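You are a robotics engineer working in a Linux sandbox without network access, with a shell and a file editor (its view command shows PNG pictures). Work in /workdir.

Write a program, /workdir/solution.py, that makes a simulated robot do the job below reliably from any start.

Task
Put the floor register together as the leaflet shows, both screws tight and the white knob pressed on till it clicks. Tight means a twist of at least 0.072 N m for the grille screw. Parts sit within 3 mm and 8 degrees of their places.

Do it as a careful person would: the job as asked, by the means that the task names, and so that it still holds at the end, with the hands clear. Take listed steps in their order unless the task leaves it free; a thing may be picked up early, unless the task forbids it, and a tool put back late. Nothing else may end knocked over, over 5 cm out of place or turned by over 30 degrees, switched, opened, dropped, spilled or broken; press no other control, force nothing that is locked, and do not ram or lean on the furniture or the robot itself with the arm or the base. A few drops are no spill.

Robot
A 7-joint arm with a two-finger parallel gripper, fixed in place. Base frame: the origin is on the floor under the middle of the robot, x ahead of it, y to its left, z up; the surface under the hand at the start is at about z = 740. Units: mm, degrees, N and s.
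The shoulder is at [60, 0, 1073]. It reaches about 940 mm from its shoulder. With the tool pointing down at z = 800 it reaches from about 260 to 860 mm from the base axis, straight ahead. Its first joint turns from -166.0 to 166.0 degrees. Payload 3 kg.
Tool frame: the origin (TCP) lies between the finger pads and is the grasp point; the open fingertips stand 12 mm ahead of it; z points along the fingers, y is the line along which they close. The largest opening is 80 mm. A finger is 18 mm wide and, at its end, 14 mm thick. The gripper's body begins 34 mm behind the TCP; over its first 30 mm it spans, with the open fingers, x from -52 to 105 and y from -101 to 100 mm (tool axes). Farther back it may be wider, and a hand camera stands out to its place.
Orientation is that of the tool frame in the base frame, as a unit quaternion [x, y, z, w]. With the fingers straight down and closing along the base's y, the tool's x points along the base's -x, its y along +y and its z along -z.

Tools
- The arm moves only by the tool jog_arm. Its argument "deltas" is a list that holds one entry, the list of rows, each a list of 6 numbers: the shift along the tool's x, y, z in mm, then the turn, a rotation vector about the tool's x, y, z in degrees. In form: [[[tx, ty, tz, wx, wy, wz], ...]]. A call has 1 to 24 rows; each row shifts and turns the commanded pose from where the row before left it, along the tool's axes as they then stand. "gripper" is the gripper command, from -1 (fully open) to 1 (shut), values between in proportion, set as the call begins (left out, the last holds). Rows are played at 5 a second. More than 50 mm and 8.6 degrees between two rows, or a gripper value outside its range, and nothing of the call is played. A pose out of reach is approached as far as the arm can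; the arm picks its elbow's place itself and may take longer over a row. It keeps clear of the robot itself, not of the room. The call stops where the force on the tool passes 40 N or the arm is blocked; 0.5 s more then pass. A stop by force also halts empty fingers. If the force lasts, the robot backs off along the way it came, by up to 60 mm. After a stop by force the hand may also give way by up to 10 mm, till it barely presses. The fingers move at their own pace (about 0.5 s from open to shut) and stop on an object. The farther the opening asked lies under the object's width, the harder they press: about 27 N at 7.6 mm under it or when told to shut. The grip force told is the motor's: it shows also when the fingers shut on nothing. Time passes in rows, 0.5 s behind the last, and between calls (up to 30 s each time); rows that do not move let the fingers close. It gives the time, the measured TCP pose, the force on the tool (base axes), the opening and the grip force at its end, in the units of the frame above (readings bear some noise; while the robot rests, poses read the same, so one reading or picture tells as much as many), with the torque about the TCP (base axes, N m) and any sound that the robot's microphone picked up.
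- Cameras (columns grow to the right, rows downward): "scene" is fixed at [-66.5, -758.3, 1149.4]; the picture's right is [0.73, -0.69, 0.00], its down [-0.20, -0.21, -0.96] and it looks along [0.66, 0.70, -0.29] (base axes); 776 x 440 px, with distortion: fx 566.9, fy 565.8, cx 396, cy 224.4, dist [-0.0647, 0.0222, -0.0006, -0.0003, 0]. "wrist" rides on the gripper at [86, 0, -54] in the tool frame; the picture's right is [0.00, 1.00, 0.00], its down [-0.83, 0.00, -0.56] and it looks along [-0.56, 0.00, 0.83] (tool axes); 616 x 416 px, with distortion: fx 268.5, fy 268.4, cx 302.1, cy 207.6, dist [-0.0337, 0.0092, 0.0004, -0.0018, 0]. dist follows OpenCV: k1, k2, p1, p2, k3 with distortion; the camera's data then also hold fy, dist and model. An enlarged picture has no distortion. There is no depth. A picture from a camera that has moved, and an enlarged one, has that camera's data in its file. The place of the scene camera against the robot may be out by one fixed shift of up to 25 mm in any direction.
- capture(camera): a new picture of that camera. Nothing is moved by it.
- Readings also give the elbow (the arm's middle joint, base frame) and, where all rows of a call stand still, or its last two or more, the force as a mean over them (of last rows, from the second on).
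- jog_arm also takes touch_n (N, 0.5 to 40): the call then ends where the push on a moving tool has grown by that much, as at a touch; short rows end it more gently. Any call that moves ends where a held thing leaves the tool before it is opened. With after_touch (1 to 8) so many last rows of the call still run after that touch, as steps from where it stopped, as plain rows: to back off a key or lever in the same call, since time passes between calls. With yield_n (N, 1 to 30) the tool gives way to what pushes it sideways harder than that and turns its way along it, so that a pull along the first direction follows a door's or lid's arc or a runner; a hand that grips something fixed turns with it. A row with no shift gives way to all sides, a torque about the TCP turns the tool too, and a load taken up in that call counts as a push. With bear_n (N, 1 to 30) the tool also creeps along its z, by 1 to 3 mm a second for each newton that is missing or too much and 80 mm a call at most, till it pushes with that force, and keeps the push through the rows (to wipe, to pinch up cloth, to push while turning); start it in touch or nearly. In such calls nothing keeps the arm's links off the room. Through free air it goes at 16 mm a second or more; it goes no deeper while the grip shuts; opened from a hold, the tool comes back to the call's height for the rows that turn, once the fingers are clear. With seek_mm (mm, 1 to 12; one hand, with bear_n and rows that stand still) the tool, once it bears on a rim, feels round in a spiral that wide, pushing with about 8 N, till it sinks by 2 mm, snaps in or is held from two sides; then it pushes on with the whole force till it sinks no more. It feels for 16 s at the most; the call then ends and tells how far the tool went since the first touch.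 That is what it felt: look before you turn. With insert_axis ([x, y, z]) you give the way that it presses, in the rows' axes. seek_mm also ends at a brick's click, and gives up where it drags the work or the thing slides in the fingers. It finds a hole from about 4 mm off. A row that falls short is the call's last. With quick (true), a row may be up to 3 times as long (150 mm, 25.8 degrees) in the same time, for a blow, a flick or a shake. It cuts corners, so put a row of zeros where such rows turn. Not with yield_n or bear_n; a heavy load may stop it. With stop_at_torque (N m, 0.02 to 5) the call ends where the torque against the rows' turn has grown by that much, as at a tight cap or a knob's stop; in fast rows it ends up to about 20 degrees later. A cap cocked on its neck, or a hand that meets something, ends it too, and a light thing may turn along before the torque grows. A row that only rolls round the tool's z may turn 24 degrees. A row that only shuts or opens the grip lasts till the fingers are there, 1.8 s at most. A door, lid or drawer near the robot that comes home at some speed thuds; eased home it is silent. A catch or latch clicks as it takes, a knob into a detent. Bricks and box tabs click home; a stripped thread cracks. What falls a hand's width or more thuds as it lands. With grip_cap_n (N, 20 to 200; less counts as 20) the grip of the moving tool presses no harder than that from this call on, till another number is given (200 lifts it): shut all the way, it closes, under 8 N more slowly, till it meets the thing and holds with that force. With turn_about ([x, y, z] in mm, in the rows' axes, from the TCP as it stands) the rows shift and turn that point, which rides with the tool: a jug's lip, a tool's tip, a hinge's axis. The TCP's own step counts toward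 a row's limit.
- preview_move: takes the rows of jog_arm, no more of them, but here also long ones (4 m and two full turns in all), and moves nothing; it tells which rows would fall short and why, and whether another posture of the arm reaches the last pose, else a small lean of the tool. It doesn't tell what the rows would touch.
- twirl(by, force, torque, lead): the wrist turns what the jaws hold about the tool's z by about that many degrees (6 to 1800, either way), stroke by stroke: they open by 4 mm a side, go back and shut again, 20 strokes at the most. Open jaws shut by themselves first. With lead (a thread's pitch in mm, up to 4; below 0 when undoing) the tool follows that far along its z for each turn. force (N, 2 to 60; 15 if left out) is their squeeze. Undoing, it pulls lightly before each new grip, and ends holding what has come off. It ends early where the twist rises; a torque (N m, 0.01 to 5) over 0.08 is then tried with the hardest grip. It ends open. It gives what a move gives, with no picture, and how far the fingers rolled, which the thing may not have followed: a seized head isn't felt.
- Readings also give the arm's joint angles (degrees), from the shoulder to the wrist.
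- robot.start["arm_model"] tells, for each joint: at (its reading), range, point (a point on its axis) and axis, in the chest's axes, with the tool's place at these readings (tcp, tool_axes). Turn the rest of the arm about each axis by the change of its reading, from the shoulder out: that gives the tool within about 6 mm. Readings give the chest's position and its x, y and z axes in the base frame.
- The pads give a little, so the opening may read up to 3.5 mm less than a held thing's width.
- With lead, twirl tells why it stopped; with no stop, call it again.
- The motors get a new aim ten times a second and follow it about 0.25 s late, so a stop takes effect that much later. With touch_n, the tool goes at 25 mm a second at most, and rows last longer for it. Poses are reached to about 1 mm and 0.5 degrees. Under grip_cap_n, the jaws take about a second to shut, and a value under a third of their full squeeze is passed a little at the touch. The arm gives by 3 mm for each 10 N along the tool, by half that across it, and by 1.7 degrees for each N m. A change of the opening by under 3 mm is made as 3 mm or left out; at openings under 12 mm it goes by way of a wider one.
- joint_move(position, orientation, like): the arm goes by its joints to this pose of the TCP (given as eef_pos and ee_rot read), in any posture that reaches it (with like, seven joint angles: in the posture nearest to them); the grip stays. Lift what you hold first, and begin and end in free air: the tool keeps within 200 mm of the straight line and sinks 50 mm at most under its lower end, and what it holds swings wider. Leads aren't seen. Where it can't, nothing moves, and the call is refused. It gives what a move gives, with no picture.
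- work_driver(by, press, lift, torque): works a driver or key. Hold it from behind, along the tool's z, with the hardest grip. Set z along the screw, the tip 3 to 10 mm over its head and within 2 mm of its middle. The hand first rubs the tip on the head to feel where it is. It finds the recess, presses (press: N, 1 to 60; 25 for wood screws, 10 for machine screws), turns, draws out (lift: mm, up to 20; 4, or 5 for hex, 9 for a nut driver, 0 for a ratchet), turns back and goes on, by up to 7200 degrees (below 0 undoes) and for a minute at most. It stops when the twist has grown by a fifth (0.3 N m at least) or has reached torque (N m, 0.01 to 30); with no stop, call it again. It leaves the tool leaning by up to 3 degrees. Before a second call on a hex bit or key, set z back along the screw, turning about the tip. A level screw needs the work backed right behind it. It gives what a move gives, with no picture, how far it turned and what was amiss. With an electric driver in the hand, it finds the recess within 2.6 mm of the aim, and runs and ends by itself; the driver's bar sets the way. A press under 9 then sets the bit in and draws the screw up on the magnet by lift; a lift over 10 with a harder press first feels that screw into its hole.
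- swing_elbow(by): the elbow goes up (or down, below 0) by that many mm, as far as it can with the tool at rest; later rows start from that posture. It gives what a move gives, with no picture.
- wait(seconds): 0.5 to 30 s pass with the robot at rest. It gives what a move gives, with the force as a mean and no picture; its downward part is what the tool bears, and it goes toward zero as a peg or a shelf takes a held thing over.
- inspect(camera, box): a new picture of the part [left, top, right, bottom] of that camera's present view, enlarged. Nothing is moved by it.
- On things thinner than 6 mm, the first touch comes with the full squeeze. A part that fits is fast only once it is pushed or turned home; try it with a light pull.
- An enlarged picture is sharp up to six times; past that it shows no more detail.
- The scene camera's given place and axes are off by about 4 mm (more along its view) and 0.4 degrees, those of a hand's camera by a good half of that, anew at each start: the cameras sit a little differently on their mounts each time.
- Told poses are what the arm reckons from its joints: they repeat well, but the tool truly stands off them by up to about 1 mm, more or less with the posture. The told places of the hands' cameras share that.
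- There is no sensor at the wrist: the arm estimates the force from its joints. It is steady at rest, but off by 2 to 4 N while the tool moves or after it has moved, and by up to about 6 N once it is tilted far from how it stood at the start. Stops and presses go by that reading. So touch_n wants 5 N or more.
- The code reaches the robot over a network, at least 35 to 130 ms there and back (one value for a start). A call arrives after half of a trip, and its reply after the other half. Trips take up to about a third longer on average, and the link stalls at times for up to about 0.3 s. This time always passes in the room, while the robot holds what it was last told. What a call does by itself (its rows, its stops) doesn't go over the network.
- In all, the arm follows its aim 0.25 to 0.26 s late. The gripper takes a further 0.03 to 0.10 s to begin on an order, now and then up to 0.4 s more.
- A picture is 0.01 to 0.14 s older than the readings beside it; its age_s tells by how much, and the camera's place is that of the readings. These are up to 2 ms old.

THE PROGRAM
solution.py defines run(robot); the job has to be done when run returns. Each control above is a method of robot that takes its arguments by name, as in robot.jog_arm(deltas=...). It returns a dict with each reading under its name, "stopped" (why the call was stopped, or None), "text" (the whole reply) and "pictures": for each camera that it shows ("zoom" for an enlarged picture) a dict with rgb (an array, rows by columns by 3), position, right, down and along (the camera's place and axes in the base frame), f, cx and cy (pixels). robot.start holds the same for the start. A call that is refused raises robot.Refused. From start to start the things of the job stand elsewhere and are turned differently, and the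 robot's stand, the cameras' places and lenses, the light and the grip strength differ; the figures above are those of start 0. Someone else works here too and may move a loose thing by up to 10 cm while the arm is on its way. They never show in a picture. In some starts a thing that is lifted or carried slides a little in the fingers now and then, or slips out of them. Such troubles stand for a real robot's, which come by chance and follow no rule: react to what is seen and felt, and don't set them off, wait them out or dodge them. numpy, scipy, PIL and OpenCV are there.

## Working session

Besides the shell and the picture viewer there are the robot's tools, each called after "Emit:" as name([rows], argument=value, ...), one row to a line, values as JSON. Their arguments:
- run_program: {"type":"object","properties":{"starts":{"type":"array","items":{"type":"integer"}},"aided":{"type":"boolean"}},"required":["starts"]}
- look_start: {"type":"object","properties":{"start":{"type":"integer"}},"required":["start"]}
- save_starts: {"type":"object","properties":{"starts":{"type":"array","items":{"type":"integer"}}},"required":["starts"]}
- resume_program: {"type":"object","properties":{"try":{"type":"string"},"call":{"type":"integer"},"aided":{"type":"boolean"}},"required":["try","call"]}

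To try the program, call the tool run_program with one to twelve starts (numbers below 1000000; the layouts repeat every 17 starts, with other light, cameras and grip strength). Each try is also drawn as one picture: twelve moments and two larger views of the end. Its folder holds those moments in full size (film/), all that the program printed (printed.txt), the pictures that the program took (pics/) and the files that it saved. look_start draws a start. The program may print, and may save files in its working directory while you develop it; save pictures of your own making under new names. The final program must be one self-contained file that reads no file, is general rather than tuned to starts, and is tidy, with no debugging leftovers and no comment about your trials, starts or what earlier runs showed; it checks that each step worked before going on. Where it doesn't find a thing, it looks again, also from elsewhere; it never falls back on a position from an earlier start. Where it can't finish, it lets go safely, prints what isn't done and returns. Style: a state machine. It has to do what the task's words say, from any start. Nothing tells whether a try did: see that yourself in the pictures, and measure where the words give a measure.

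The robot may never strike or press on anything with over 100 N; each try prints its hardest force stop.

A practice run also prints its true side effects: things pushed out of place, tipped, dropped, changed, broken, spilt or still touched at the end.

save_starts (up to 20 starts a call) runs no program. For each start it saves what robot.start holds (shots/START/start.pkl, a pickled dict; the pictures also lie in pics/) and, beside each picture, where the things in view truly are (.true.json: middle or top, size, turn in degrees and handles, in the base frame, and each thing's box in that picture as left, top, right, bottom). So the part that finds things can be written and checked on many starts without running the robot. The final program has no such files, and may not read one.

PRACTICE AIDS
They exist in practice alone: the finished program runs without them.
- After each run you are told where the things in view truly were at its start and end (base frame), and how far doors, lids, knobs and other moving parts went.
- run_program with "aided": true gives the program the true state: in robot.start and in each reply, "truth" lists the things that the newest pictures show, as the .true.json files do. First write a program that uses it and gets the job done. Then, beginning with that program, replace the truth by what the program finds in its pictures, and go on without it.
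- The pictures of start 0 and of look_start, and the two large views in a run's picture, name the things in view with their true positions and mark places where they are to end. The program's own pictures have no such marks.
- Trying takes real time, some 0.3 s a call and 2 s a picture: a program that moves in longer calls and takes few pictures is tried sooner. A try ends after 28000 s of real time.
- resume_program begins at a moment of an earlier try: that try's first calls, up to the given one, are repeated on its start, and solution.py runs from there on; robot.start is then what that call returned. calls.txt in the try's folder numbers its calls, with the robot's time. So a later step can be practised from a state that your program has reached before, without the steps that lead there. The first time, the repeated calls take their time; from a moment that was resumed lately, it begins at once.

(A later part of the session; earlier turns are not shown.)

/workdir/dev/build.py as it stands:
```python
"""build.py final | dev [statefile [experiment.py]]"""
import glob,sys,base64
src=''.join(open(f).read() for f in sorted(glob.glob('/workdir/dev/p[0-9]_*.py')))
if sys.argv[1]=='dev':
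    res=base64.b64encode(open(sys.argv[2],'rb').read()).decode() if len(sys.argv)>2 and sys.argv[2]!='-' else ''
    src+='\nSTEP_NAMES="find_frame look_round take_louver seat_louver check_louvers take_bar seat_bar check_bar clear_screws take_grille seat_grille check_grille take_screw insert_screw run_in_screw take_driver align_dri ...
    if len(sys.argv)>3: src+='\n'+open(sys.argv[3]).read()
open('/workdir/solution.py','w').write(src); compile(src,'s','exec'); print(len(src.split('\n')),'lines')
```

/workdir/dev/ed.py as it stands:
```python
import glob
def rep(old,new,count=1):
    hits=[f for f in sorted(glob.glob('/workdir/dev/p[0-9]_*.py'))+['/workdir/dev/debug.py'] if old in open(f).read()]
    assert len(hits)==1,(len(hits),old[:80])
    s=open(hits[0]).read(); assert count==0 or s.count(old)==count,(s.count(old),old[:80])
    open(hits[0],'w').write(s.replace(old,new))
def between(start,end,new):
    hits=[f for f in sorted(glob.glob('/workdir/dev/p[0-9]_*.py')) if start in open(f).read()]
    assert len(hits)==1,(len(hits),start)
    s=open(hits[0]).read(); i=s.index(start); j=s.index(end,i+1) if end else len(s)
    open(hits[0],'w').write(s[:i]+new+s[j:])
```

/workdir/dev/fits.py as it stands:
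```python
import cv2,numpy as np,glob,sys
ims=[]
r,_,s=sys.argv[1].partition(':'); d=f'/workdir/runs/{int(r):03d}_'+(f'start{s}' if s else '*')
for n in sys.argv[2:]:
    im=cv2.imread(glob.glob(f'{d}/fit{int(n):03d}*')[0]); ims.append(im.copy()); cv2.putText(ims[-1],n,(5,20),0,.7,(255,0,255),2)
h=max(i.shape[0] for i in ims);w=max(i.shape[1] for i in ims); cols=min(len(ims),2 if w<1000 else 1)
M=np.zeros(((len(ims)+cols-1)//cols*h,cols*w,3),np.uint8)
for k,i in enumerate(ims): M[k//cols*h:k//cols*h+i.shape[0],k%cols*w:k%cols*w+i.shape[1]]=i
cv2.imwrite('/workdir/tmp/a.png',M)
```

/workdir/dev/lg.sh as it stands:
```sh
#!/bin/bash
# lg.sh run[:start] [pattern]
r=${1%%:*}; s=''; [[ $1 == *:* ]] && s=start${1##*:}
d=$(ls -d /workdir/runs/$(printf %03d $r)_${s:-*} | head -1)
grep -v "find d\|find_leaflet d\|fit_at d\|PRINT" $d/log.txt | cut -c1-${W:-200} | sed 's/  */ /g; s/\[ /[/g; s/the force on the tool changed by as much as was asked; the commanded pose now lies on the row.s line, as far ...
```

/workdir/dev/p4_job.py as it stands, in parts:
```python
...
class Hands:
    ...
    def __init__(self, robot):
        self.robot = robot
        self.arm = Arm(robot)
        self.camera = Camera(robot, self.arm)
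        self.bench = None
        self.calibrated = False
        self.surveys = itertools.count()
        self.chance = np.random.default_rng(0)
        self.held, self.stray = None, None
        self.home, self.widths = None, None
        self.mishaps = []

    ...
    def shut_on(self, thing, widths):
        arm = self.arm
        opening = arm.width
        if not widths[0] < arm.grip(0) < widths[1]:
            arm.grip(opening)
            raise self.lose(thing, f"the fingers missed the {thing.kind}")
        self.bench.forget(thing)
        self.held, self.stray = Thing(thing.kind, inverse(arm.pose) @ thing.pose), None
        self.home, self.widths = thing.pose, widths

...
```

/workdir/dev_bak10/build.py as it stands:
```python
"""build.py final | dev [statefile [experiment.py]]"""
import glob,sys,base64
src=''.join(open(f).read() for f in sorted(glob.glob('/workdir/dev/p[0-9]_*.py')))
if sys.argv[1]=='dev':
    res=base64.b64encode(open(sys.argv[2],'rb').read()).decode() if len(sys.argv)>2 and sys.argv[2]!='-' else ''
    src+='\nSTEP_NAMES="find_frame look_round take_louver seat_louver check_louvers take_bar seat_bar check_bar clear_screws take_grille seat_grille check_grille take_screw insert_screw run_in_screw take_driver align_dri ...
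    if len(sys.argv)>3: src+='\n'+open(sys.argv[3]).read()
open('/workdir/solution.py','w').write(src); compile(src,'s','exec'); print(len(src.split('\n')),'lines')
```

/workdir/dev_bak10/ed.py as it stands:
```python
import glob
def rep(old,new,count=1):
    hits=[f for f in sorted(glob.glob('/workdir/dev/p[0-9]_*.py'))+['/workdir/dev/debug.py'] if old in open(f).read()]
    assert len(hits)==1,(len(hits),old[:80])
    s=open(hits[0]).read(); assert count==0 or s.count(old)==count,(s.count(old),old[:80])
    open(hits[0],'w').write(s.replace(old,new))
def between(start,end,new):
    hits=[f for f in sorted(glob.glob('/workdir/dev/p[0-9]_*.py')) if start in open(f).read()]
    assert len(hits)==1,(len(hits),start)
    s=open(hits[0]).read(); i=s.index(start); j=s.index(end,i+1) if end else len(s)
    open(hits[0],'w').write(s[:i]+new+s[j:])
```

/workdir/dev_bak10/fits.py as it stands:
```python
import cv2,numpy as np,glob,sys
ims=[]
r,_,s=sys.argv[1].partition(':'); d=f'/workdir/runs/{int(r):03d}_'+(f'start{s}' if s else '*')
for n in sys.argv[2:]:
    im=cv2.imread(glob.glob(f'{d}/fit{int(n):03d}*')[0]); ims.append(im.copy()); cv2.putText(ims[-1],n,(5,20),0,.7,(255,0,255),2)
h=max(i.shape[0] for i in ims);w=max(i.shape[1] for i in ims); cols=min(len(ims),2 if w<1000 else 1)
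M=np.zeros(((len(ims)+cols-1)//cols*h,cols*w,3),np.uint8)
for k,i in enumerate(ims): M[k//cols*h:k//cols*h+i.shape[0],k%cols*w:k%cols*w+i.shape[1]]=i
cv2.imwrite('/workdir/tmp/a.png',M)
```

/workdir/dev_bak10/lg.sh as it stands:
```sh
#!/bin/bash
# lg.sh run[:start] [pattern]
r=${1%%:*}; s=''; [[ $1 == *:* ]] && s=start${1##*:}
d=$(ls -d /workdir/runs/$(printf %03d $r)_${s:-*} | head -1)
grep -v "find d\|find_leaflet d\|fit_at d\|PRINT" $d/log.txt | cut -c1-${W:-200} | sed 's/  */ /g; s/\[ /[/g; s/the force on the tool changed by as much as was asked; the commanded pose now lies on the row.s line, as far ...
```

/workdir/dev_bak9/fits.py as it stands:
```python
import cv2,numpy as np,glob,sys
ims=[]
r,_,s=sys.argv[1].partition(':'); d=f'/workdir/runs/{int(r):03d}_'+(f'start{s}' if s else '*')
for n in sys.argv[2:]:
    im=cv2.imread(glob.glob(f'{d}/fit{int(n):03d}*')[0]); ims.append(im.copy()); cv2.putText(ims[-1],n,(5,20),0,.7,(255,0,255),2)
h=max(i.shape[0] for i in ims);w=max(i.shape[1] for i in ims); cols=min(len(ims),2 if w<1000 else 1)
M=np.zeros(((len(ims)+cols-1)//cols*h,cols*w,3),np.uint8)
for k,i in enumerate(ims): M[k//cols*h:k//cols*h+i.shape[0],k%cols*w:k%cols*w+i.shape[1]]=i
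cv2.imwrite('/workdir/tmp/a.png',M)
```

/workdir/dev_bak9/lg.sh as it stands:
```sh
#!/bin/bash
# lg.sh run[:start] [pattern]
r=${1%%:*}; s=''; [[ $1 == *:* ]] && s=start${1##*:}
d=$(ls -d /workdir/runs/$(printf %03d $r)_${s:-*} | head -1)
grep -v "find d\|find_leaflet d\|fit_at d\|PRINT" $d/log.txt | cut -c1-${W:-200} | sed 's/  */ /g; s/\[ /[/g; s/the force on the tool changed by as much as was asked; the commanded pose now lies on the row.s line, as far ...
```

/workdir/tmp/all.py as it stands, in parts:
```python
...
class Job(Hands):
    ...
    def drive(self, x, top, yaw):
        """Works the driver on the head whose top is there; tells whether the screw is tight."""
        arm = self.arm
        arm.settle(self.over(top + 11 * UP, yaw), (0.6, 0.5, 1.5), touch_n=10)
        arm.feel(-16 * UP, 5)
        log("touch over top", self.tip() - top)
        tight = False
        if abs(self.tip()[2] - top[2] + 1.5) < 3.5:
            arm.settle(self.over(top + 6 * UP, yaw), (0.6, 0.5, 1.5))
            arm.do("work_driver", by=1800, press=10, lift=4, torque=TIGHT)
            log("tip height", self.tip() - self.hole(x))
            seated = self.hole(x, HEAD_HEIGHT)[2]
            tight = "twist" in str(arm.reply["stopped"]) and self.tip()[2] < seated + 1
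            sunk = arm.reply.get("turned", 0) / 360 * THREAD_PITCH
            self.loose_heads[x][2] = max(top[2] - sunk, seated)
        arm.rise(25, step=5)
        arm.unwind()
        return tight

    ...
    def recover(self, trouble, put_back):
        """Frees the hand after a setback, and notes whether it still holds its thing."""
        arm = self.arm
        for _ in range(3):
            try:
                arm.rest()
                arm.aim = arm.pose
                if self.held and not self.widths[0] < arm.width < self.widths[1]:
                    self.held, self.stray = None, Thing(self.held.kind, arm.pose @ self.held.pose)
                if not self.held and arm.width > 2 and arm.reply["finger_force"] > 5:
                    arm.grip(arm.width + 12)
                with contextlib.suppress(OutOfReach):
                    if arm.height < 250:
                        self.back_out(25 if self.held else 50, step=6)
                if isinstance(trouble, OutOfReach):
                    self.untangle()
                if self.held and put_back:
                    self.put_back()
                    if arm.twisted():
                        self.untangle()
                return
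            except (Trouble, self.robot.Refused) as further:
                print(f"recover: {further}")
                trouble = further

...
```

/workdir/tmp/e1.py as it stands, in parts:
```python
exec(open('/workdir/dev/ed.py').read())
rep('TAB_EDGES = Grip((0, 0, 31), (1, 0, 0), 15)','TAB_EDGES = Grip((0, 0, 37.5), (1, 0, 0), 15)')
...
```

```bash
cd /workdir && python3 dev/fits.py 67:230 71 107; for s in 221 222 223 224 225 227 228 229 230 231 232; do echo "$s: $(W=400 dev/lg.sh 67:$s "work_driver\|touch over\|tip height" | sed 's/.*-> \([a-z ]*\).*/\1/; s/^\[[0-9]* [0-9]*s\] //; s/touch over top/T/; s/tip height/H/' | cut -c1-42 | tr '\n' ';')"; done
```

```text
221: T [0.13 -0.16 -2.85];the twist has grown ;H [-1.15 0.34 0.97];T [0.56 -0.64 4.3 ];T [0.08 -0.08 -3.89];the twist has grown ;H [1.16 1.26 0.76];
222: T [0.3 -0.39 -2.99];it turns freely and follows no thread ;H [10.62 6.93 5.39];T [-0.12 -0.37 -1.5 ];the bit has left its recess ;H [-4.36 5.44 2.46];T [0.12 -0.57 -2.21];the twist has grown ;H [-0.36 -1.32 1.13];T [-0.19 -0.07 -2.17];the twist has grown ;H [1.28 -1.36 3.66];
223: T [-0.1 -0.52 -1.36];;H [-9.23 9.27 5.2 ];T [0.05 0.28 -3.31];the twist has grown ;H [0.74 0.62 0.76];T [-0.54 -0.28 -1.6 ];;H [-0.15 0.89 9.18];T [-0.1 -0.39 -1.7 ];the twist has grown ;H [-0.07 -0.06 0.98];
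224: T [-0.76 0.2 -2.84];the twist has grown ;H [0.52 -0.26 0.8 ];T [-0.33 0.21 -2.43];the twist has grown ;H [-0.18 1.31 4.73];
225: T [0.82 0.34 -1.67];the twist has grown ;H [2.29 -2.84 0.47];T [0.4 0.57 -2.77];the twist has grown ;H [1.79 -2.08 0.99];
227: T [-0.18 0.23 -2.19];the twist has grown ;H [0.19 -3.14 0.35];T [0.2 -0.1 -2.54];the twist has grown ;H [0.67 -1.73 0.51];
228: T [0.15 -1.26 3.48];T [-0.06 0.12 -3.69];the twist has grown ;H [1.66 2.81 0.59];T [0.3 -0.62 -1.18];the twist has grown ;H [0.74 -0.72 0.92];
229: T [-0.14 0.15 -1.51];the twist has grown ;H [-0.35 1.31 0.48];T [0.09 -0.15 -1.14];the twist has grown ;H [-1.63 1.13 1.1 ];
230: T [-0.05 0.13 -1.25];the twist has grown ;H [-1.57 -2.05 0.79];T [0.02 -0.4 -3.18];the twist has grown ;H [-1.21 -1.07 0.87];
231: T [-0.01 0.36 -2.53];;H [-4.07 0.7 6.45];T [-0.17 -0.67 -2.15];the twist has grown ;H [-0.52 -0.52 0.98];T [0.2 0.24 -3.24];the twist has grown ;H [0.54 -1.04 0.87];
232: T [-0.09 -0.29 -1.29];the twist has grown ;H [-3.03 -0.81 0.8 ];T [0. 0.17 -3.05];the bit has slid off the head ;H [9.69 2.99 0.46];T [0.34 -0.39 -4.11];the bit has left its recess ;H [-3.88 -8.66 -0.04];T [0.06 0.12 -2.88];it turns freely and follows no thread ;H [-2.04 -5.49 4.2 ];T [-0.36 -0.32 -2.51];the bit has left its recess ;H [-2.03 -0.14 0.94];T [0.11 -0.45 -3.03];it turns freely and follows no thread ;H [-6.19 -7.38 4.62];T [-0.38 -0.2 -2.14];the twist has grown ;H [-0.51 -1.35 0.89];
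```

View /workdir/tmp/a.png

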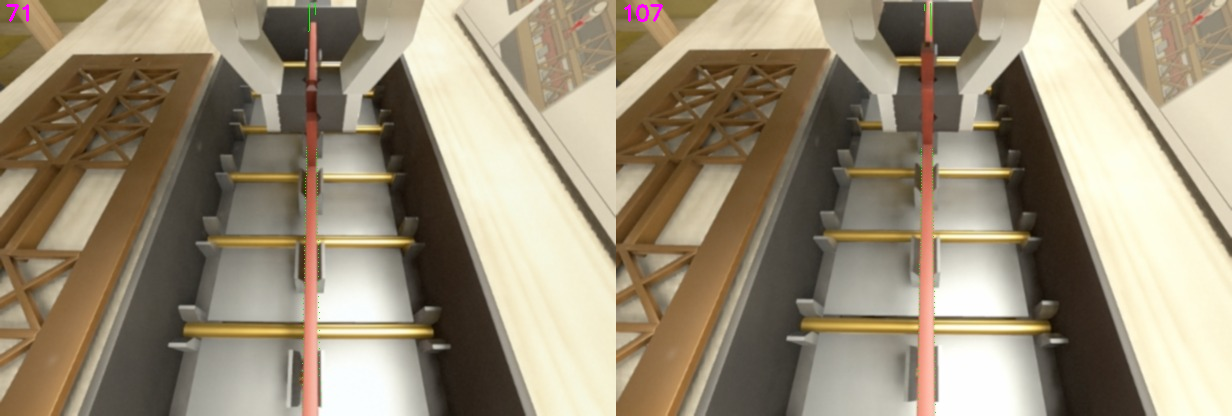

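```bash
cd /workdir && python3 - <<'E'
exec(open('/workdir/dev/ed.py').read())
rep('''if self.held and not self.widths[0] < arm.width < self.widths[1]:''','''if self.held and arm.width < self.least_width:''')
rep('''        self.home, self.widths = thing.pose, widths''','''        self.home, self.least_width = thing.pose, 0.55 * widths[0]''')
rep('''        self.home, self.widths = None, None''','''        self.home, self.least_width = None, 0.0''')
E
sed -i 's/FRESH=dict(/FRESH=dict(least_width=1.0,/' dev/build.py
W=200 dev/lg.sh 67:228 | awk '/STEP clear_screws/{p=1} /STEP take_grille/{p=0} p' | grep -v "jog_arm\|settle\|fit#" | sed 's/array//g' | cut -c1-170 | head -50;  W=200 dev/lg.sh 67:224 | grep -B12 -A8 "TROUBLE take_screw" | grep -v "jog_arm\|settle" | sed 's/array//g'| cut -c1-170
```

```text
[282 448s] STEP clear_screws
[296 464s] locate [6.5 91. 6. ] -> (([-0.09, 92.32, 3.54]), ([0.8 , -0.58, -0.15]))
[311 484s] locate [428.37 -70.25 6. ] -> (([433.84, -65.58, 3.77]), ([-0.95, 0.26, -0.2 ]))
[315 493s] feel [-0. -0. -34.] False h 27.6 aim [0.33 0.31 0.24] F [2.2, 0.1, 0.0]
[317 497s] feel [0. 0. -16.5] True h 15.0 aim [0. 0. 0.] F [2.4, 0.4, 2.0]
[318 498s] grip 0 -> 0.0 31.3
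[319 500s] grip 32.0 -> 32.0 0.1
[319 500s] TROUBLE clear_screws the fingers missed the screw
[321 504s] STEP find_stray
[333 520s] locate [16.87 78.46 18. ] -> (([11.44, 87.17, 2.22]), ([0.16, -0.88, 0.45]))
[333 520s] SEARCH screw [-0.09 92.32 3.54] -> (([11.44, 87.17, 2.22]), 'x', ([0.74, -0.5 , 0.45]), 'z', ([-0.39, 0.23, 0.89])) []
[333 520s] STEP check_bar
[337 524s] STEP clear_screws
[341 531s] feel [-0. -0. -34.] False h 24.7 aim [-0.93 0.49 -2.75] F [-0.5, -0.3, -0.7]
[346 538s] feel [0. 0. -16.5] True h 14.0 aim [0. 0. 0.] F [0.7, 0.1, 0.2]
[347 540s] grip 0 -> 0.0 32.1
[348 541s] grip 26.9 -> 26.9 0.0
[348 541s] TROUBLE clear_screws the fingers missed the screw
[350 545s] STEP find_stray
[362 560s] locate [22.34 83.1 18. ] -> (([20.56, 80.45, 3.25]), ([0.91, 0.39, -0.16]))
[362 560s] SEARCH screw [11.44 87.17 2.22] -> (([20.56, 80.45, 3.25]), 'x', ([0.36, 0.92, -0.16]), 'z', ([0.03, 0.16, 0.99])) []
[362 560s] STEP check_bar
[366 564s] STEP clear_screws
[370 571s] feel [-0. -0. -34.] False h 25.9 aim [-0.21 0.26 -1.85] F [2.3, 0.4, 1.3]
[374 578s] feel [0. 0. -16.5] True h 14.8 aim [0. 0. 0.] F [2.0, 1.2, 1.7]
[376 580s] feel [-7.05 -5.6 0. ] True h 15.8 aim [0. 0. 0.] F [5.4, 1.1, 1.0]
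[377 581s] feel [-0. -0. -2.5] False h 15.0 aim [-0.53 -0.23 1.63] F [4.2, -1.0, 4.8]
[378 582s] grip 0 -> 2.4 41.1
[382 591s] feel [-0. -0. -17.] False h 25.8 aim [0.53 -0.46 -0.88] F [1.2, 1.2, 0.2]
[383 594s] feel [-0. -0. -16.] True h 17.8 aim [0. 0. 0.] F [1.3, 1.3, 1.7]
[384 595s] grip 14.4 -> 14.6 0.0
[386 598s] STEP find_stray
[398 612s] locate [-272.26 -73.48 6. ] -> (([-275.57, -79.28, 3.71]), ([0.91, 0.37, -0.18]))
[398 612s] SEARCH screw [-275.83 -79.26 3.55] -> (([-275.57, -79.28, 3.71]), 'x', ([0.39, 0.91, -0.18]), 'z', ([0.03, 0.18, 0.98])) []
[398 612s] STEP check_bar
[402 617s] STEP clear_screws
[448 704s] STEP clear_screws
[491 786s] STEP clear_screws
[536 866s] STEP clear_screws
[368 712s] grip 24 -> 24.0 0.1
[374 720s] fit#83 CROWN measure_head[1.0, 1.0, 1.0] d [-1.06 1.47 0.58 0. 0. 0. ] score 1.00 n 54 at [535.55 -234.11 804.06] 0.0
[374 720s] STEP take_screw
[376 720s] travel [(1, -23), (1, -21)]
[387 741s] fit#84 SCREW fit_screw[0.98, 0.98, 0.96, 0.94] d [0.22 0.62 2.1 -0. 20.11 -7.48] score 0.98 n 324 at [397.66 -543.93 743.91] 82.5
[387 741s] locate [148.18 117.44 3.77] -> (([152.96, 121.73, 3.91]), ([0.13, 0.97, -0.19]))
[391 748s] feel [-0. -0. -34.] False h 27.2 aim [-1.1 1.63 -0.23] F [1.4, 0.0, 0.9]
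[394 754s] feel [0. 0. -16.5] True h 14.0 aim [0. 0. 0.] F [3.5, 0.6, 1.6]
[395 755s] grip 0 -> 0.0 23.1
[396 757s] grip 30.0 -> 30.0 0.1
[396 757s] TROUBLE take_screw the fingers missed the screw
[398 761s] STEP find_stray
[410 775s] fit#85 SCREW fit_screw[0.94, 0.94, 0.94, 0.93] d [-0.02 -0.47 0.79 0. -0.48 5.87] score 0.94 n 290 at [384.56 -528.5 744.05] 50.9
[410 775s] locate [143.86 98.81 6. ] -> (([151.36, 101.55, 4.05]), ([0.62, 0.77, -0.15]))
[410 775s] SEARCH screw [152.96 121.73 4.4 ] -> (([151.36, 101.55, 4.05]), 'x', ([-0.98, -0.1 , -0.15]), 'z', ([-0.15, 0. , 0.99])) []
[410 775s] STEP take_screw
[418 788s] fit#86 SCREW fit_screw[0.96, 0.95, 0.95, 0.95] d [0.15 -0.44 -1.27 -0. -17.74 5.59] score 0.96 n 320 at [384.59 -528.73 743.51] 50.6
[418 788s] locate [144.96 100.88 3.09] -> (([151.49, 101.74, 3.51]), ([0.63, 0.76, -0.16]))
[422 795s] feel [-0. -0. -34.] False h 26.9 aim [0.2 -0.11 -0.59] F [3.0, 1.1, 1.2]
```

```bash
cd /workdir && ls dev && wc -l dev/p*.py && cat dev/build.py && grep -n "log(" dev/p*.py
```

```text
base.py
build.py
debug.py
ed.py
ev.sh
fits.py
lg.sh
lint.py
mont.py
p0_base.py
p1_vision.py
p2_parts.py
p3_arm.py
p4_job.py
p5_steps.py
p6_screws.py
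p7_driver.py
p9_run.py
shots.sh
survey_test.py
t.py
tools.py
x1.py
x2.py
x_knob.py
xa.py
xb.py
xc.py
   134 dev/p0_base.py
   382 dev/p1_vision.py
   120 dev/p2_parts.py
   311 dev/p3_arm.py
   755 dev/p4_job.py
   296 dev/p5_steps.py
   299 dev/p6_screws.py
   218 dev/p7_driver.py
   233 dev/p9_run.py
  2748 total
"""build.py final | dev [statefile [experiment.py]]"""
import glob,sys,base64
src=''.join(open(f).read() for f in sorted(glob.glob('/workdir/dev/p[0-9]_*.py')))
if sys.argv[1]=='dev':
    res=base64.b64encode(open(sys.argv[2],'rb').read()).decode() if len(sys.argv)>2 and sys.argv[2]!='-' else ''
    src+='\nSTEP_NAMES="find_frame look_round take_louver seat_louver check_louvers take_bar seat_bar check_bar clear_screws take_grille seat_grille check_grille take_screw insert_screw run_in_screw take_driver align_driver tighten_screw return_driver take_knob set_knob_on press_knob finish find_stray take_stray push_stray lay_stray clear_slot".split()\nRESUME=%r\nFRESH=dict(least_width=1.0,driver_home=None,loose_heads={},suspect=None,mishaps=[])\n'%res+open('/workdir/dev/debug.py').read()
    if len(sys.argv)>3: src+='\n'+open(sys.argv[3]).read()
open('/workdir/solution.py','w').write(src); compile(src,'s','exec'); print(len(src.split('\n')),'lines')
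dev/p1_vision.py:94:        self.logs = np.log(cv2.GaussianBlur(shot["rgb"].astype(np.float32), (0, 0), 0.7) + 6)
dev/p1_vision.py:120:                level = 1.2 * np.log(np.clip(3 * (red - green), 0, red) + 10)
dev/p4_job.py:151:        log("travel", [(r[0], round(r[1])) for r in routes]) if len(routes) != 1 or shortfall else None
dev/p4_job.py:544:            evidence += facing ** 3 * np.clip(np.log(rough / 0.09 + 1e-3), -2, 1)
dev/p6_screws.py:231:            log("depth", depth, (self.tip() - mouth) @ turn_z(yaw))
dev/p6_screws.py:235:                log("depth then", depth, (self.tip() - mouth) @ turn_z(yaw))
dev/p7_driver.py:92:        log("bit", tip, self.driver_tip(), self.slant())
dev/p7_driver.py:114:        log("touch over top", self.tip() - top)
dev/p7_driver.py:119:            log("tip height", self.tip() - self.hole(x))
dev/p7_driver.py:189:            log("knob", self.tip() - place)
```

```bash
cd /workdir && cat dev/p0_base.py dev/p1_vision.py
```

```text
"""Assembles a floor register: louvers, tie bar, grille, two screws and the slide knob.

All lengths are mm and all angles degrees. Poses are 4x4 matrices; a part's pose has its origin
under the part's middle and x along the register's length.
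"""
import collections
import contextlib
import functools
import itertools
import math
import re
from typing import NamedTuple

import cv2
import numpy as np
from scipy.spatial.transform import Rotation

TABLE = 740.0
UP = np.array([0.0, 0.0, 1.0])


class Trouble(Exception):
    """A step went wrong in a way that a fresh look may mend."""


class OutOfReach(Trouble):
    """The arm fell short of a pose."""


# ---------------------------------------------------------------- geometry

def unit(v):
    v = np.asarray(v, float)
    return v / np.maximum(np.linalg.norm(v, axis=-1, keepdims=True), 1e-9)


def wrap(angle, period=360.0):
    return (angle + period / 2) % period - period / 2


def turn(vector):
    """Rotation matrix of a rotation vector."""
    return cv2.Rodrigues(np.radians(np.asarray(vector, float)))[0]


def turn_vector(rot):
    return Rotation.from_matrix(rot).as_rotvec(degrees=True)


def turn_z(angle):
    return turn([0, 0, angle])


def turn_onto(a, b):
    """The shortest rotation that takes direction a to direction b."""
    a, b = unit(a), unit(b)
    axis = np.cross(a, b)
    if np.linalg.norm(axis) < 1e-8:
        axis = np.cross(a, [0.6, 0.8, 0.0])
    return turn(unit(axis) * angle_between(a, b))


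def angle_between(a, b):
    return math.degrees(math.acos(np.clip(unit(a) @ unit(b), -1, 1)))


def heading(v):
    return math.degrees(math.atan2(v[1], v[0]))


def make_pose(position, rot=None):
    pose = np.eye(4)
    pose[:3, 3] = position
    if rot is not None:
        pose[:3, :3] = rot
    return pose


def flat_pose(x, y, yaw, z=TABLE):
    return make_pose([x, y, z], turn_z(yaw))


def inverse(pose):
    return make_pose(-pose[:3, :3].T @ pose[:3, 3], pose[:3, :3].T)


def apply(pose, points):
    return np.asarray(points, float) @ pose[:3, :3].T + pose[:3, 3]


def shifted(pose, shift):
    return make_pose(pose[:3, 3] + shift, pose[:3, :3])


def raised(pose, height):
    return shifted(pose, height * UP)


def nudged(pose, step):
    """The pose after a shift and a turn, both in its own axes."""
    return pose @ make_pose(step[:3], turn(step[3:6]))


def offset(pose, other):
    """The step that nudges pose to other."""
    relative = inverse(pose) @ other
    return np.r_[relative[:3, 3], turn_vector(relative[:3, :3])]


def yaw_of(pose):
    return heading(pose[:3, 0])


def meeting(rays, near):
    """The point nearest to all (origin, direction) rays; near settles what they leave open."""
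    across = [np.eye(3) - np.outer(ray, ray) for _, ray in rays]
    return np.linalg.solve(sum(across) + 1e-3 * np.eye(3),
                           sum(a @ eye for a, (eye, _) in zip(across, rays)) + 1e-3 * near)


def hand_down(yaw, tilt=0.0, roll=0.0):
    """Fingers down, the camera looking toward yaw; tilt lifts the fingers that way."""
    return turn_z(yaw) @ turn([0, -tilt, 0]) @ turn([roll, 0, 0]) @ np.diag([-1.0, 1.0, -1.0])


def slant_of(direction):
    """By how much a direction in the tool's axes points off the fingers' line, toward the camera."""
    return math.degrees(math.atan2(direction[0], direction[2]))


def hand_yaw(pose):
    """The hand's yaw, unwrapped as the last joint reaches it."""
    middle = heading(pose[:3, 3]) + 45
    return middle + wrap(heading(pose[:3, 1]) - 90 - middle)


# ---------------------------------------------------------------- seeing

def box(x, y, z):
    """Corners of a box; each argument is a range, or a half width about zero."""
    spans = [s if isinstance(s, tuple) else (-s, s) for s in (x, y, z)]
    return np.array([[a, b, c] for a in spans[0] for b in spans[1] for c in spans[2]], float)


def drum(axis, profile, middle=(0, 0, 0), sides=24):
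    """Corners of a round convex solid along an axis (0 to 2), from (place, radius) pairs."""
    angles = np.linspace(0, 2 * np.pi, sides, endpoint=False)
    rings = [np.stack([np.full(sides, float(at)), r * np.cos(angles), r * np.sin(angles)], 1)
             for at, r in profile]
    return np.roll(np.concatenate(rings), axis, 1) + middle


def box_gaps(corners, points):
    """How far points lie from a box; below zero inside it."""
    beyond = np.abs(points - corners.mean(0)) - np.ptp(corners, axis=0) / 2
    return np.linalg.norm(np.maximum(beyond, 0), axis=-1) + np.minimum(beyond.max(-1), 0)


def sample(image, pixels):
    pixels = np.asarray(pixels, np.float32)
    grid = pixels.reshape(len(pixels), -1, 2)
    return cv2.remap(image, grid, None, cv2.INTER_LINEAR,
                     borderMode=cv2.BORDER_REPLICATE).reshape(pixels.shape[:-1])


def depth_in(polygon, pixels):
    """How far pixels lie inside a convex polygon; below zero outside."""
    sides = unit(np.roll(polygon, -1, 0) - polygon)
    away = pixels[:, None] - polygon
    return (sides[:, 0] * away[..., 1] - sides[:, 1] * away[..., 0]).min(1)


class Lens:
    """A camera at a pose whose axes are right, down and along."""

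    def __init__(self, shot, pose):
        self.pose = pose
        self.focal = np.array([shot["f"], shot.get("fy", shot["f"])], float)
        self.centre = np.array([shot["cx"], shot["cy"]], float) - 0.5
        self.bend = np.array(shot.get("dist", np.zeros(5)), float)
        self.size = np.array(shot["rgb"].shape[1::-1])

    @property
    def eye(self):
        return self.pose[:3, 3]

    def bent(self, flat):
        k1, k2, p1, p2, k3 = self.bend
        x, y = flat[..., 0], flat[..., 1]
        r2 = np.minimum(x * x + y * y, 4.0)
        swell = 1 + r2 * (k1 + r2 * (k2 + r2 * k3))
        return np.stack([x * swell + 2 * p1 * x * y + p2 * (r2 + 2 * x * x),
                         y * swell + 2 * p2 * x * y + p1 * (r2 + 2 * y * y)], -1)

    def flatten(self, points):
        local = apply(inverse(self.pose), points)
        return local[..., :2] / np.maximum(local[..., 2:], 1.0)

    def project(self, points):
        return self.bent(self.flatten(points)) * self.focal + self.centre

    def ray(self, pixel):
        seen = flat = (np.asarray(pixel, float) - self.centre) / self.focal
        for _ in range(5):
            flat = flat + seen - self.bent(flat)
        return unit(self.pose[:3, :3] @ np.r_[flat, 1.0])

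    def on_level(self, pixel, z):
        ray = self.ray(pixel)
        return self.eye + ray * (z - self.eye[2]) / ray[2]

    def shows(self, pixels, margin=3):
        return np.all((pixels > margin) & (pixels < self.size - 1 - margin), -1)

    def pixels_per_mm(self, point):
        return self.focal[0] / max(apply(inverse(self.pose), point)[2], 20.0)


class Picture(Lens):
    """A picture, with maps ("tones") in each of which one material is near 1 and wood near 0."""

    # Weights of the red-to-green and green-to-blue hues, and the lowest level.
    TONES = {"copper": (4.0, 0.0, -0.2), "red": (1.8, -1.3, -0.2), "brass": (-2.2, 2.0, -0.2),
             "pale": (-1.5, -4.5, -0.5)}

    def __init__(self, shot, pose, tint=(0.0, 0.0), hiders=()):
        super().__init__(shot, pose)
        self.logs = np.log(cv2.GaussianBlur(shot["rgb"].astype(np.float32), (0, 0), 0.7) + 6)
        self.tint = tint
        self.hiders = list(hiders)
        self.tones = {}

    def hues(self):
        return self.logs[..., 0] - self.logs[..., 1], self.logs[..., 1] - self.logs[..., 2]

    def tone(self, name):
        if name not in self.tones:
            if name in ("dark", "steel"):
                light = np.exp(self.logs).mean(2)
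                level = np.clip(1.2 * (1 - light / np.percentile(light, 80)), -0.4, 1.2)
            elif name == "black":
                level = self.tone("dark") - np.clip(self.tone("dark"), 0, 1) * np.clip(
                    cv2.GaussianBlur(self.tone("copper"), (0, 0), 1), 0, 1)
            elif name == "grey":
                level = self.tone("pale") + 0.8 * np.clip(self.tone("dark"), 0, 0.6)
            elif name == "dot":
                lines = [np.ones((1, 9)), np.ones((9, 1)), np.eye(7), np.eye(7)[::-1]]
                level = np.min([cv2.morphologyEx(self.tone("dark"), cv2.MORPH_TOPHAT, line.astype(np.uint8))
                                for line in lines], 0)
            elif name == "shade":
                level = -1.2 * self.logs.mean(2)
            elif name == "lit red":
                red, green = np.exp(self.logs[..., 0]), np.exp(self.logs[..., 1])
                level = 1.2 * np.log(np.clip(3 * (red - green), 0, red) + 10)
            elif name == "white":
                level = 2.2 * (self.logs[..., 2] - np.percentile(self.logs[..., 2], 65))
            else:
                *weights, lowest = self.TONES[name]
                level = np.clip(sum(weight * (hue - base) for weight, hue, base
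                                    in zip(weights, self.hues(), self.tint)), lowest, 1.2)
                if name == "pale":
                    level = np.minimum(level, np.maximum(2 * (0.75 - self.tone("dark")), -0.1))
            self.tones[name] = level.astype(np.float32)
        return self.tones[name]

    def speck(self, tone, point, reach, areas):
        """The middle pixel of the patch of a tone, of such an area, that is nearest the point."""
        scale = self.pixels_per_mm(point)
        patches = cv2.GaussianBlur(self.tone(tone), (0, 0), 0.4 * scale) * self.free_mask([]) > 0.7
        _, _, stats, middles = cv2.connectedComponentsWithStats(patches.astype(np.uint8))
        found = [(np.linalg.norm(middle - self.project(point)) / scale, tuple(middle))
                 for middle, area in zip(middles[1:], stats[1:, cv2.CC_STAT_AREA] / scale ** 2)
                 if areas[0] < area < areas[1]]
        return np.array(min(found)[1]) if found and min(found)[0] < reach else None

    def hull(self, points):
        flat = self.flatten(points)
        order = cv2.convexHull(flat.astype(np.float32), returnPoints=False)[:, 0]
        return flat[order], order

    def hidden(self, points, solids, margin):
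        """Which points fall within so many pixels of the solids' images."""
        flat = self.flatten(points)
        hidden = np.zeros(len(flat), bool)
        for solid in solids:
            hidden |= depth_in(self.hull(solid)[0], flat) > -margin / self.focal[0]
        return hidden

    def free_mask(self, hiders):
        mask = np.ones(self.size[::-1], np.float32)
        for solid in self.hiders + list(hiders):
            ring = solid[self.hull(solid)[1]]
            corners = self.project(np.linspace(ring, np.roll(ring, -1, 0), 6, axis=1))
            cv2.fillPoly(mask, [np.clip(corners, -9000, 9000).reshape(-1, 2).astype(np.int32)], 0.0)
        return mask


class Shape:
    """A part as convex solids, each with its tone (None where a solid only hides others)."""

    def __init__(self, *solids, sharp=None):
        self.solids = solids
        self.sharp = sharp
        self.corners = np.concatenate([corners for _, corners in solids])
        self.middle = (self.corners.min(0) + self.corners.max(0)) / 2

    def placed(self, pose):
        return [apply(pose, corners) for _, corners in self.solids]

    def outline(self, picture, pose, hiders):
        """Per tone: points of the visible outline (part's axes), their pixels and normals."""
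        placed = self.placed(pose)
        for index, (tone, corners) in enumerate(self.solids):
            if tone is None:
                continue
            ring = corners[picture.hull(placed[index])[1]]
            ring = np.r_[ring, ring[:1]]
            lengths = np.linalg.norm(np.diff(picture.flatten(apply(pose, ring)), axis=0), axis=1)
            run = np.r_[0, np.cumsum(np.minimum(lengths * picture.focal[0], 1500))]
            marks = np.arange(1.0, run[-1] - 0.3, max(3.0, run[-1] / 400))
            if len(marks) < 4:
                continue
            points, ahead = (np.stack([np.interp(at, run, ring[:, k]) for k in range(3)], 1)
                             for at in (marks, marks + 0.2))
            world = apply(pose, points)
            pixels = picture.project(world)
            along = unit(picture.project(apply(pose, ahead)) - pixels)
            keep = picture.shows(pixels) & ~picture.hidden(world, picture.hiders + hiders, 3)
            keep &= ~picture.hidden(world, placed[:index] + placed[index + 1:], 1)
            if self.sharp:
                keep &= self.sharp(points)
            if keep.any():
                yield tone, points[keep], pixels[keep], along[keep, ::-1] * [1, -1]


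def find_edges(tone, pixels, normals, reach, blur):
    """Along each normal: where the tone falls most, and by how much."""
    pitch = max(0.5, blur / 2)
    span = int(math.ceil(reach / pitch))
    steps = np.arange(-span - 4, span + 5) * pitch
    levels = sample(tone, pixels[:, None] + steps[:, None] * normals[:, None])
    falls = (levels[:, 1:-5] + levels[:, 2:-4] - levels[:, 4:-2] - levels[:, 5:-1]) / 2
    steps = steps[3:-3]
    best = 1 + np.argmax((falls * (1 - 0.4 * (steps / steps[-1]) ** 2))[:, 1:-1], 1)
    before, peak, after = (falls[np.arange(len(falls)), best + k] for k in (-1, 0, 1))
    nudge = np.clip((after - before) / np.maximum(2 * (2 * peak - before - after), 1e-6), -1, 1)
    return steps[best] + nudge * pitch, peak


class Fit(NamedTuple):
    pose: np.ndarray
    score: float
    count: int


def fit_shape(shape, pictures, guess, spread, reach, hiders=(), slack=0.4):
    """Moves a shape until its outline lies on the pictures' edges.

    spread tells how far each of the six coordinates may be off the guess (0: not at all), reach
    how far the edges are sought. The score is the share of the outline that meets an edge.
    """
    spread = np.array(spread, float)
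    free = np.flatnonzero(spread)
    step = np.zeros(6)
    met = np.zeros(0)
    for share in (1, 1, 0.6, 0.4, 0.25, 0.15, 0, 0):
        pose = nudged(guess, step)
        probes = [nudged(guess, step + 0.01 * np.eye(6)[k]) for k in free]
        rows = []
        for picture in pictures:
            scale = picture.pixels_per_mm(apply(pose, shape.middle))
            close = max(1.0, slack * scale)
            near = max(2 * close, share * reach * scale)
            for tone, points, pixels, normals in shape.outline(picture, pose, list(hiders)):
                gaps, falls = find_edges(picture.tone(tone), pixels, normals, near,
                                         max(near / 6, min(close, 2.0)))
                slopes = [((picture.project(apply(probe, points)) - pixels) * normals).sum(1) * 100
                          for probe in probes]
                rows.append(np.column_stack([gaps / close, falls, np.full(len(gaps), near / close)]
                                            + [slope / close for slope in slopes]))
        if not rows:
            return Fit(guess, 0.0, 0)
        rows = np.concatenate(rows)
        gaps, falls, near, slopes = rows[:, 0], rows[:, 1], rows[:, 2], rows[:, 3:]
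        trust = np.clip(falls / 0.3 - 0.2, 0, 1) * 200 / max(len(gaps), 50)
        change = np.zeros(len(free))
        for width in (0.6, 0.4, 0.25, 0.25):
            weights = trust / (1 + ((gaps - slopes @ change) / (near * width)) ** 2) ** 2
            stiff = spread[free] ** -2
            change = np.linalg.solve((slopes.T * weights) @ slopes + np.diag(stiff),
                                     slopes.T @ (weights * gaps) - stiff * step[free])
        step[free] += change
        met = (np.abs(gaps - slopes @ change) < 1) & (falls > 0.12)
    return Fit(nudged(guess, step), float(met.mean()), len(met))


def best_fit(fits):
    return max(fits, key=lambda fit: fit.score, default=Fit(None, 0.0, 0))


def fit_by_sight_lines(shape, pictures, guess):
    """Shifts a small shape to where the lines of sight meet along which each picture shows it."""
    fits = [fit_shape(shape, [picture], guess, (4, 4, 4, 0, 0, 0), 6, slack=0.3) for picture in pictures]
    rays = [(picture.eye, unit(apply(fit.pose, shape.middle) - picture.eye))
            for picture, fit in zip(pictures, fits)]
    middle = apply(guess, shape.middle)
    return Fit(shifted(guess, meeting(rays, middle) - middle), np.mean([fit.score for fit in fits]),
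               sum(fit.count for fit in fits))


def filling(solid, pose, pictures):
    """How much of a solid's inside shows its tone: 1 for all of it."""
    tone, corners = solid
    core = apply(pose, corners.mean(0) + np.concatenate(
        [share * (corners - corners.mean(0)) for share in (0.1, 0.3, 0.5, 0.7)]))
    return np.mean([np.clip(sample(picture.tone(tone), picture.project(core)) / 0.7, 0, 1)
                    for picture in pictures])


def votes_for(pictures, tone, points, widest, hiders):
    """For each point: how many pictures show the tone there, in a patch no wider than widest."""
    middle, votes = points.mean(0), np.zeros(len(points), int)
    for index, picture in enumerate(pictures):
        level = picture.tone(tone)
        size = int(widest * picture.pixels_per_mm(middle))
        level = level - np.maximum(cv2.morphologyEx(level, cv2.MORPH_OPEN, np.ones((size, size))), 0)
        toned = cv2.dilate(level, np.ones((3, 3))) * picture.free_mask(hiders) > 0.55
        running = np.flatnonzero(votes >= index - 1)
        pixels = picture.project(points[running])
        shown = picture.shows(pixels)
        columns, rows = np.rint(pixels[shown]).astype(int).T
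        votes[running[shown]] += toned[rows, columns]
    return votes


def line_through(points, radius, length, chance):
    """The ends of the stretch of line that most points lie near, and which points these are."""
    first, second = points[chance.integers(len(points), size=(2, 400))][:, :, None]
    away, along = points - (first + second) / 2, unit(second - first + 0.1)
    near = (np.linalg.norm(np.cross(away, along), axis=-1) < radius) & (
        np.abs((away * along).sum(-1)) < 0.6 * length)
    near = near[near.sum(1).argmax()]
    middle = points[near].mean(0)
    along = np.linalg.svd(points[near] - middle, full_matrices=False)[2][0]
    return middle + np.outer(np.percentile((points[near] - middle) @ along, (1, 99)), along), near


def outline_contrast(shape, pictures, spots, rot):
    """For each spot: how much darker a shape of flat polygons is just inside than just outside."""
    pairs = []
    for _, corners in shape.solids:
        edge = np.concatenate(np.linspace(corners, np.roll(corners, -1, 0), 4)[:-1])
        inward = 8 * unit(corners.mean(0) - edge)
        pairs.append(np.stack([edge + inward, edge - inward], 1))
    points = spots[:, None, None] + np.concatenate(pairs) @ rot.T
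    total, count = 0.0, 20.0
    for picture in pictures:
        pixels = picture.project(points)
        seen = np.all((sample(picture.free_mask([]), pixels) > 0.99) & picture.shows(pixels), -1)
        shades = sample(cv2.GaussianBlur(picture.tone("shade"), (0, 0), 1.5), pixels)
        total = total + (np.clip(shades[..., 0] - shades[..., 1], -0.4, 0.4) * seen).sum(1)
        count = count + seen.sum(1)
    return total / count


class Plan:
    """Pictures laid flat on a level rectangle: area is a pose, half its half sizes."""

    def __init__(self, pictures, area, half, pitch, hiders=()):
        self.pictures, self.area, self.pitch = pictures, area, pitch
        axes = [np.arange(-h, h + pitch / 2, pitch) for h in half]
        self.grid = apply(area, np.stack(np.meshgrid(*axes, [0.0]), -1)[:, :, 0])
        self.pixels = [picture.project(self.grid) for picture in pictures]
        self.weights = np.array([
            (sample(picture.free_mask(hiders), pixels) > 0.99) * picture.shows(pixels, 1)
            * unit(picture.eye - self.grid)[..., 2] ** 4 * picture.pixels_per_mm(area[:3, 3])
            for picture, pixels in zip(pictures, self.pixels)])
        self.seen = self.weights.max(0) > 0

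    def lay(self, images):
        layers = np.array([sample(image, pixels) for image, pixels in zip(images, self.pixels)])
        return np.take_along_axis(layers, self.weights.argmax(0)[None], 0)[0] * self.seen

    def stencil(self, solids, yaw, band):
        """A kernel: the mean inside the solids less that in a band round them."""
        flats = [(corners @ turn_z(yaw).T)[:, :2] / self.pitch for corners in solids]
        half = (np.abs(np.concatenate(flats)).max(0) + band / self.pitch).astype(int) + 2
        inside = np.zeros(2 * half[::-1] + 1, np.uint8)
        for flat in flats:
            cv2.fillConvexPoly(inside, cv2.convexHull(((flat + half) * 8).astype(np.int32)), 1, shift=3)
        gap = cv2.distanceTransform(1 - inside, cv2.DIST_L2, 3) * self.pitch
        around = (gap > self.pitch) & (gap <= self.pitch + band)
        return (inside / inside.sum() - around / around.sum()).astype(np.float32)

    def search(self, shape, yaws, band, apart, most, least):
        """The best matches of a shape lying flat, as (pose of the level, score)."""
        names = sorted({tone for tone, _ in shape.solids if tone})
        tones = {name: np.clip(self.lay([p.tone(name) for p in self.pictures]), -0.3, 1)
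                 for name in names}
        best = np.full(self.seen.shape, -1.0, np.float32)
        best_yaw = np.zeros(self.seen.shape)
        for yaw in yaws:
            score = np.min([
                cv2.filter2D(tones[name], -1, borderType=cv2.BORDER_CONSTANT, kernel=self.stencil(
                    [corners for tone, corners in shape.solids if tone == name], yaw, band))
                for name in names], 0)
            best_yaw[score > best] = yaw
            best = np.maximum(best, score)
        matches = []
        while len(matches) < most and best.max() > least:
            row, column = np.unravel_index(best.argmax(), best.shape)
            pose = flat_pose(*self.grid[row, column, :2], yaw_of(self.area) + best_yaw[row, column])
            matches.append((pose, float(best[row, column])))
            cv2.ellipse(best, (int(column), int(row)), (np.ones(2) * apart / self.pitch).astype(int),
                        best_yaw[row, column], 0, 360, -1.0, -1)
        return matches
```

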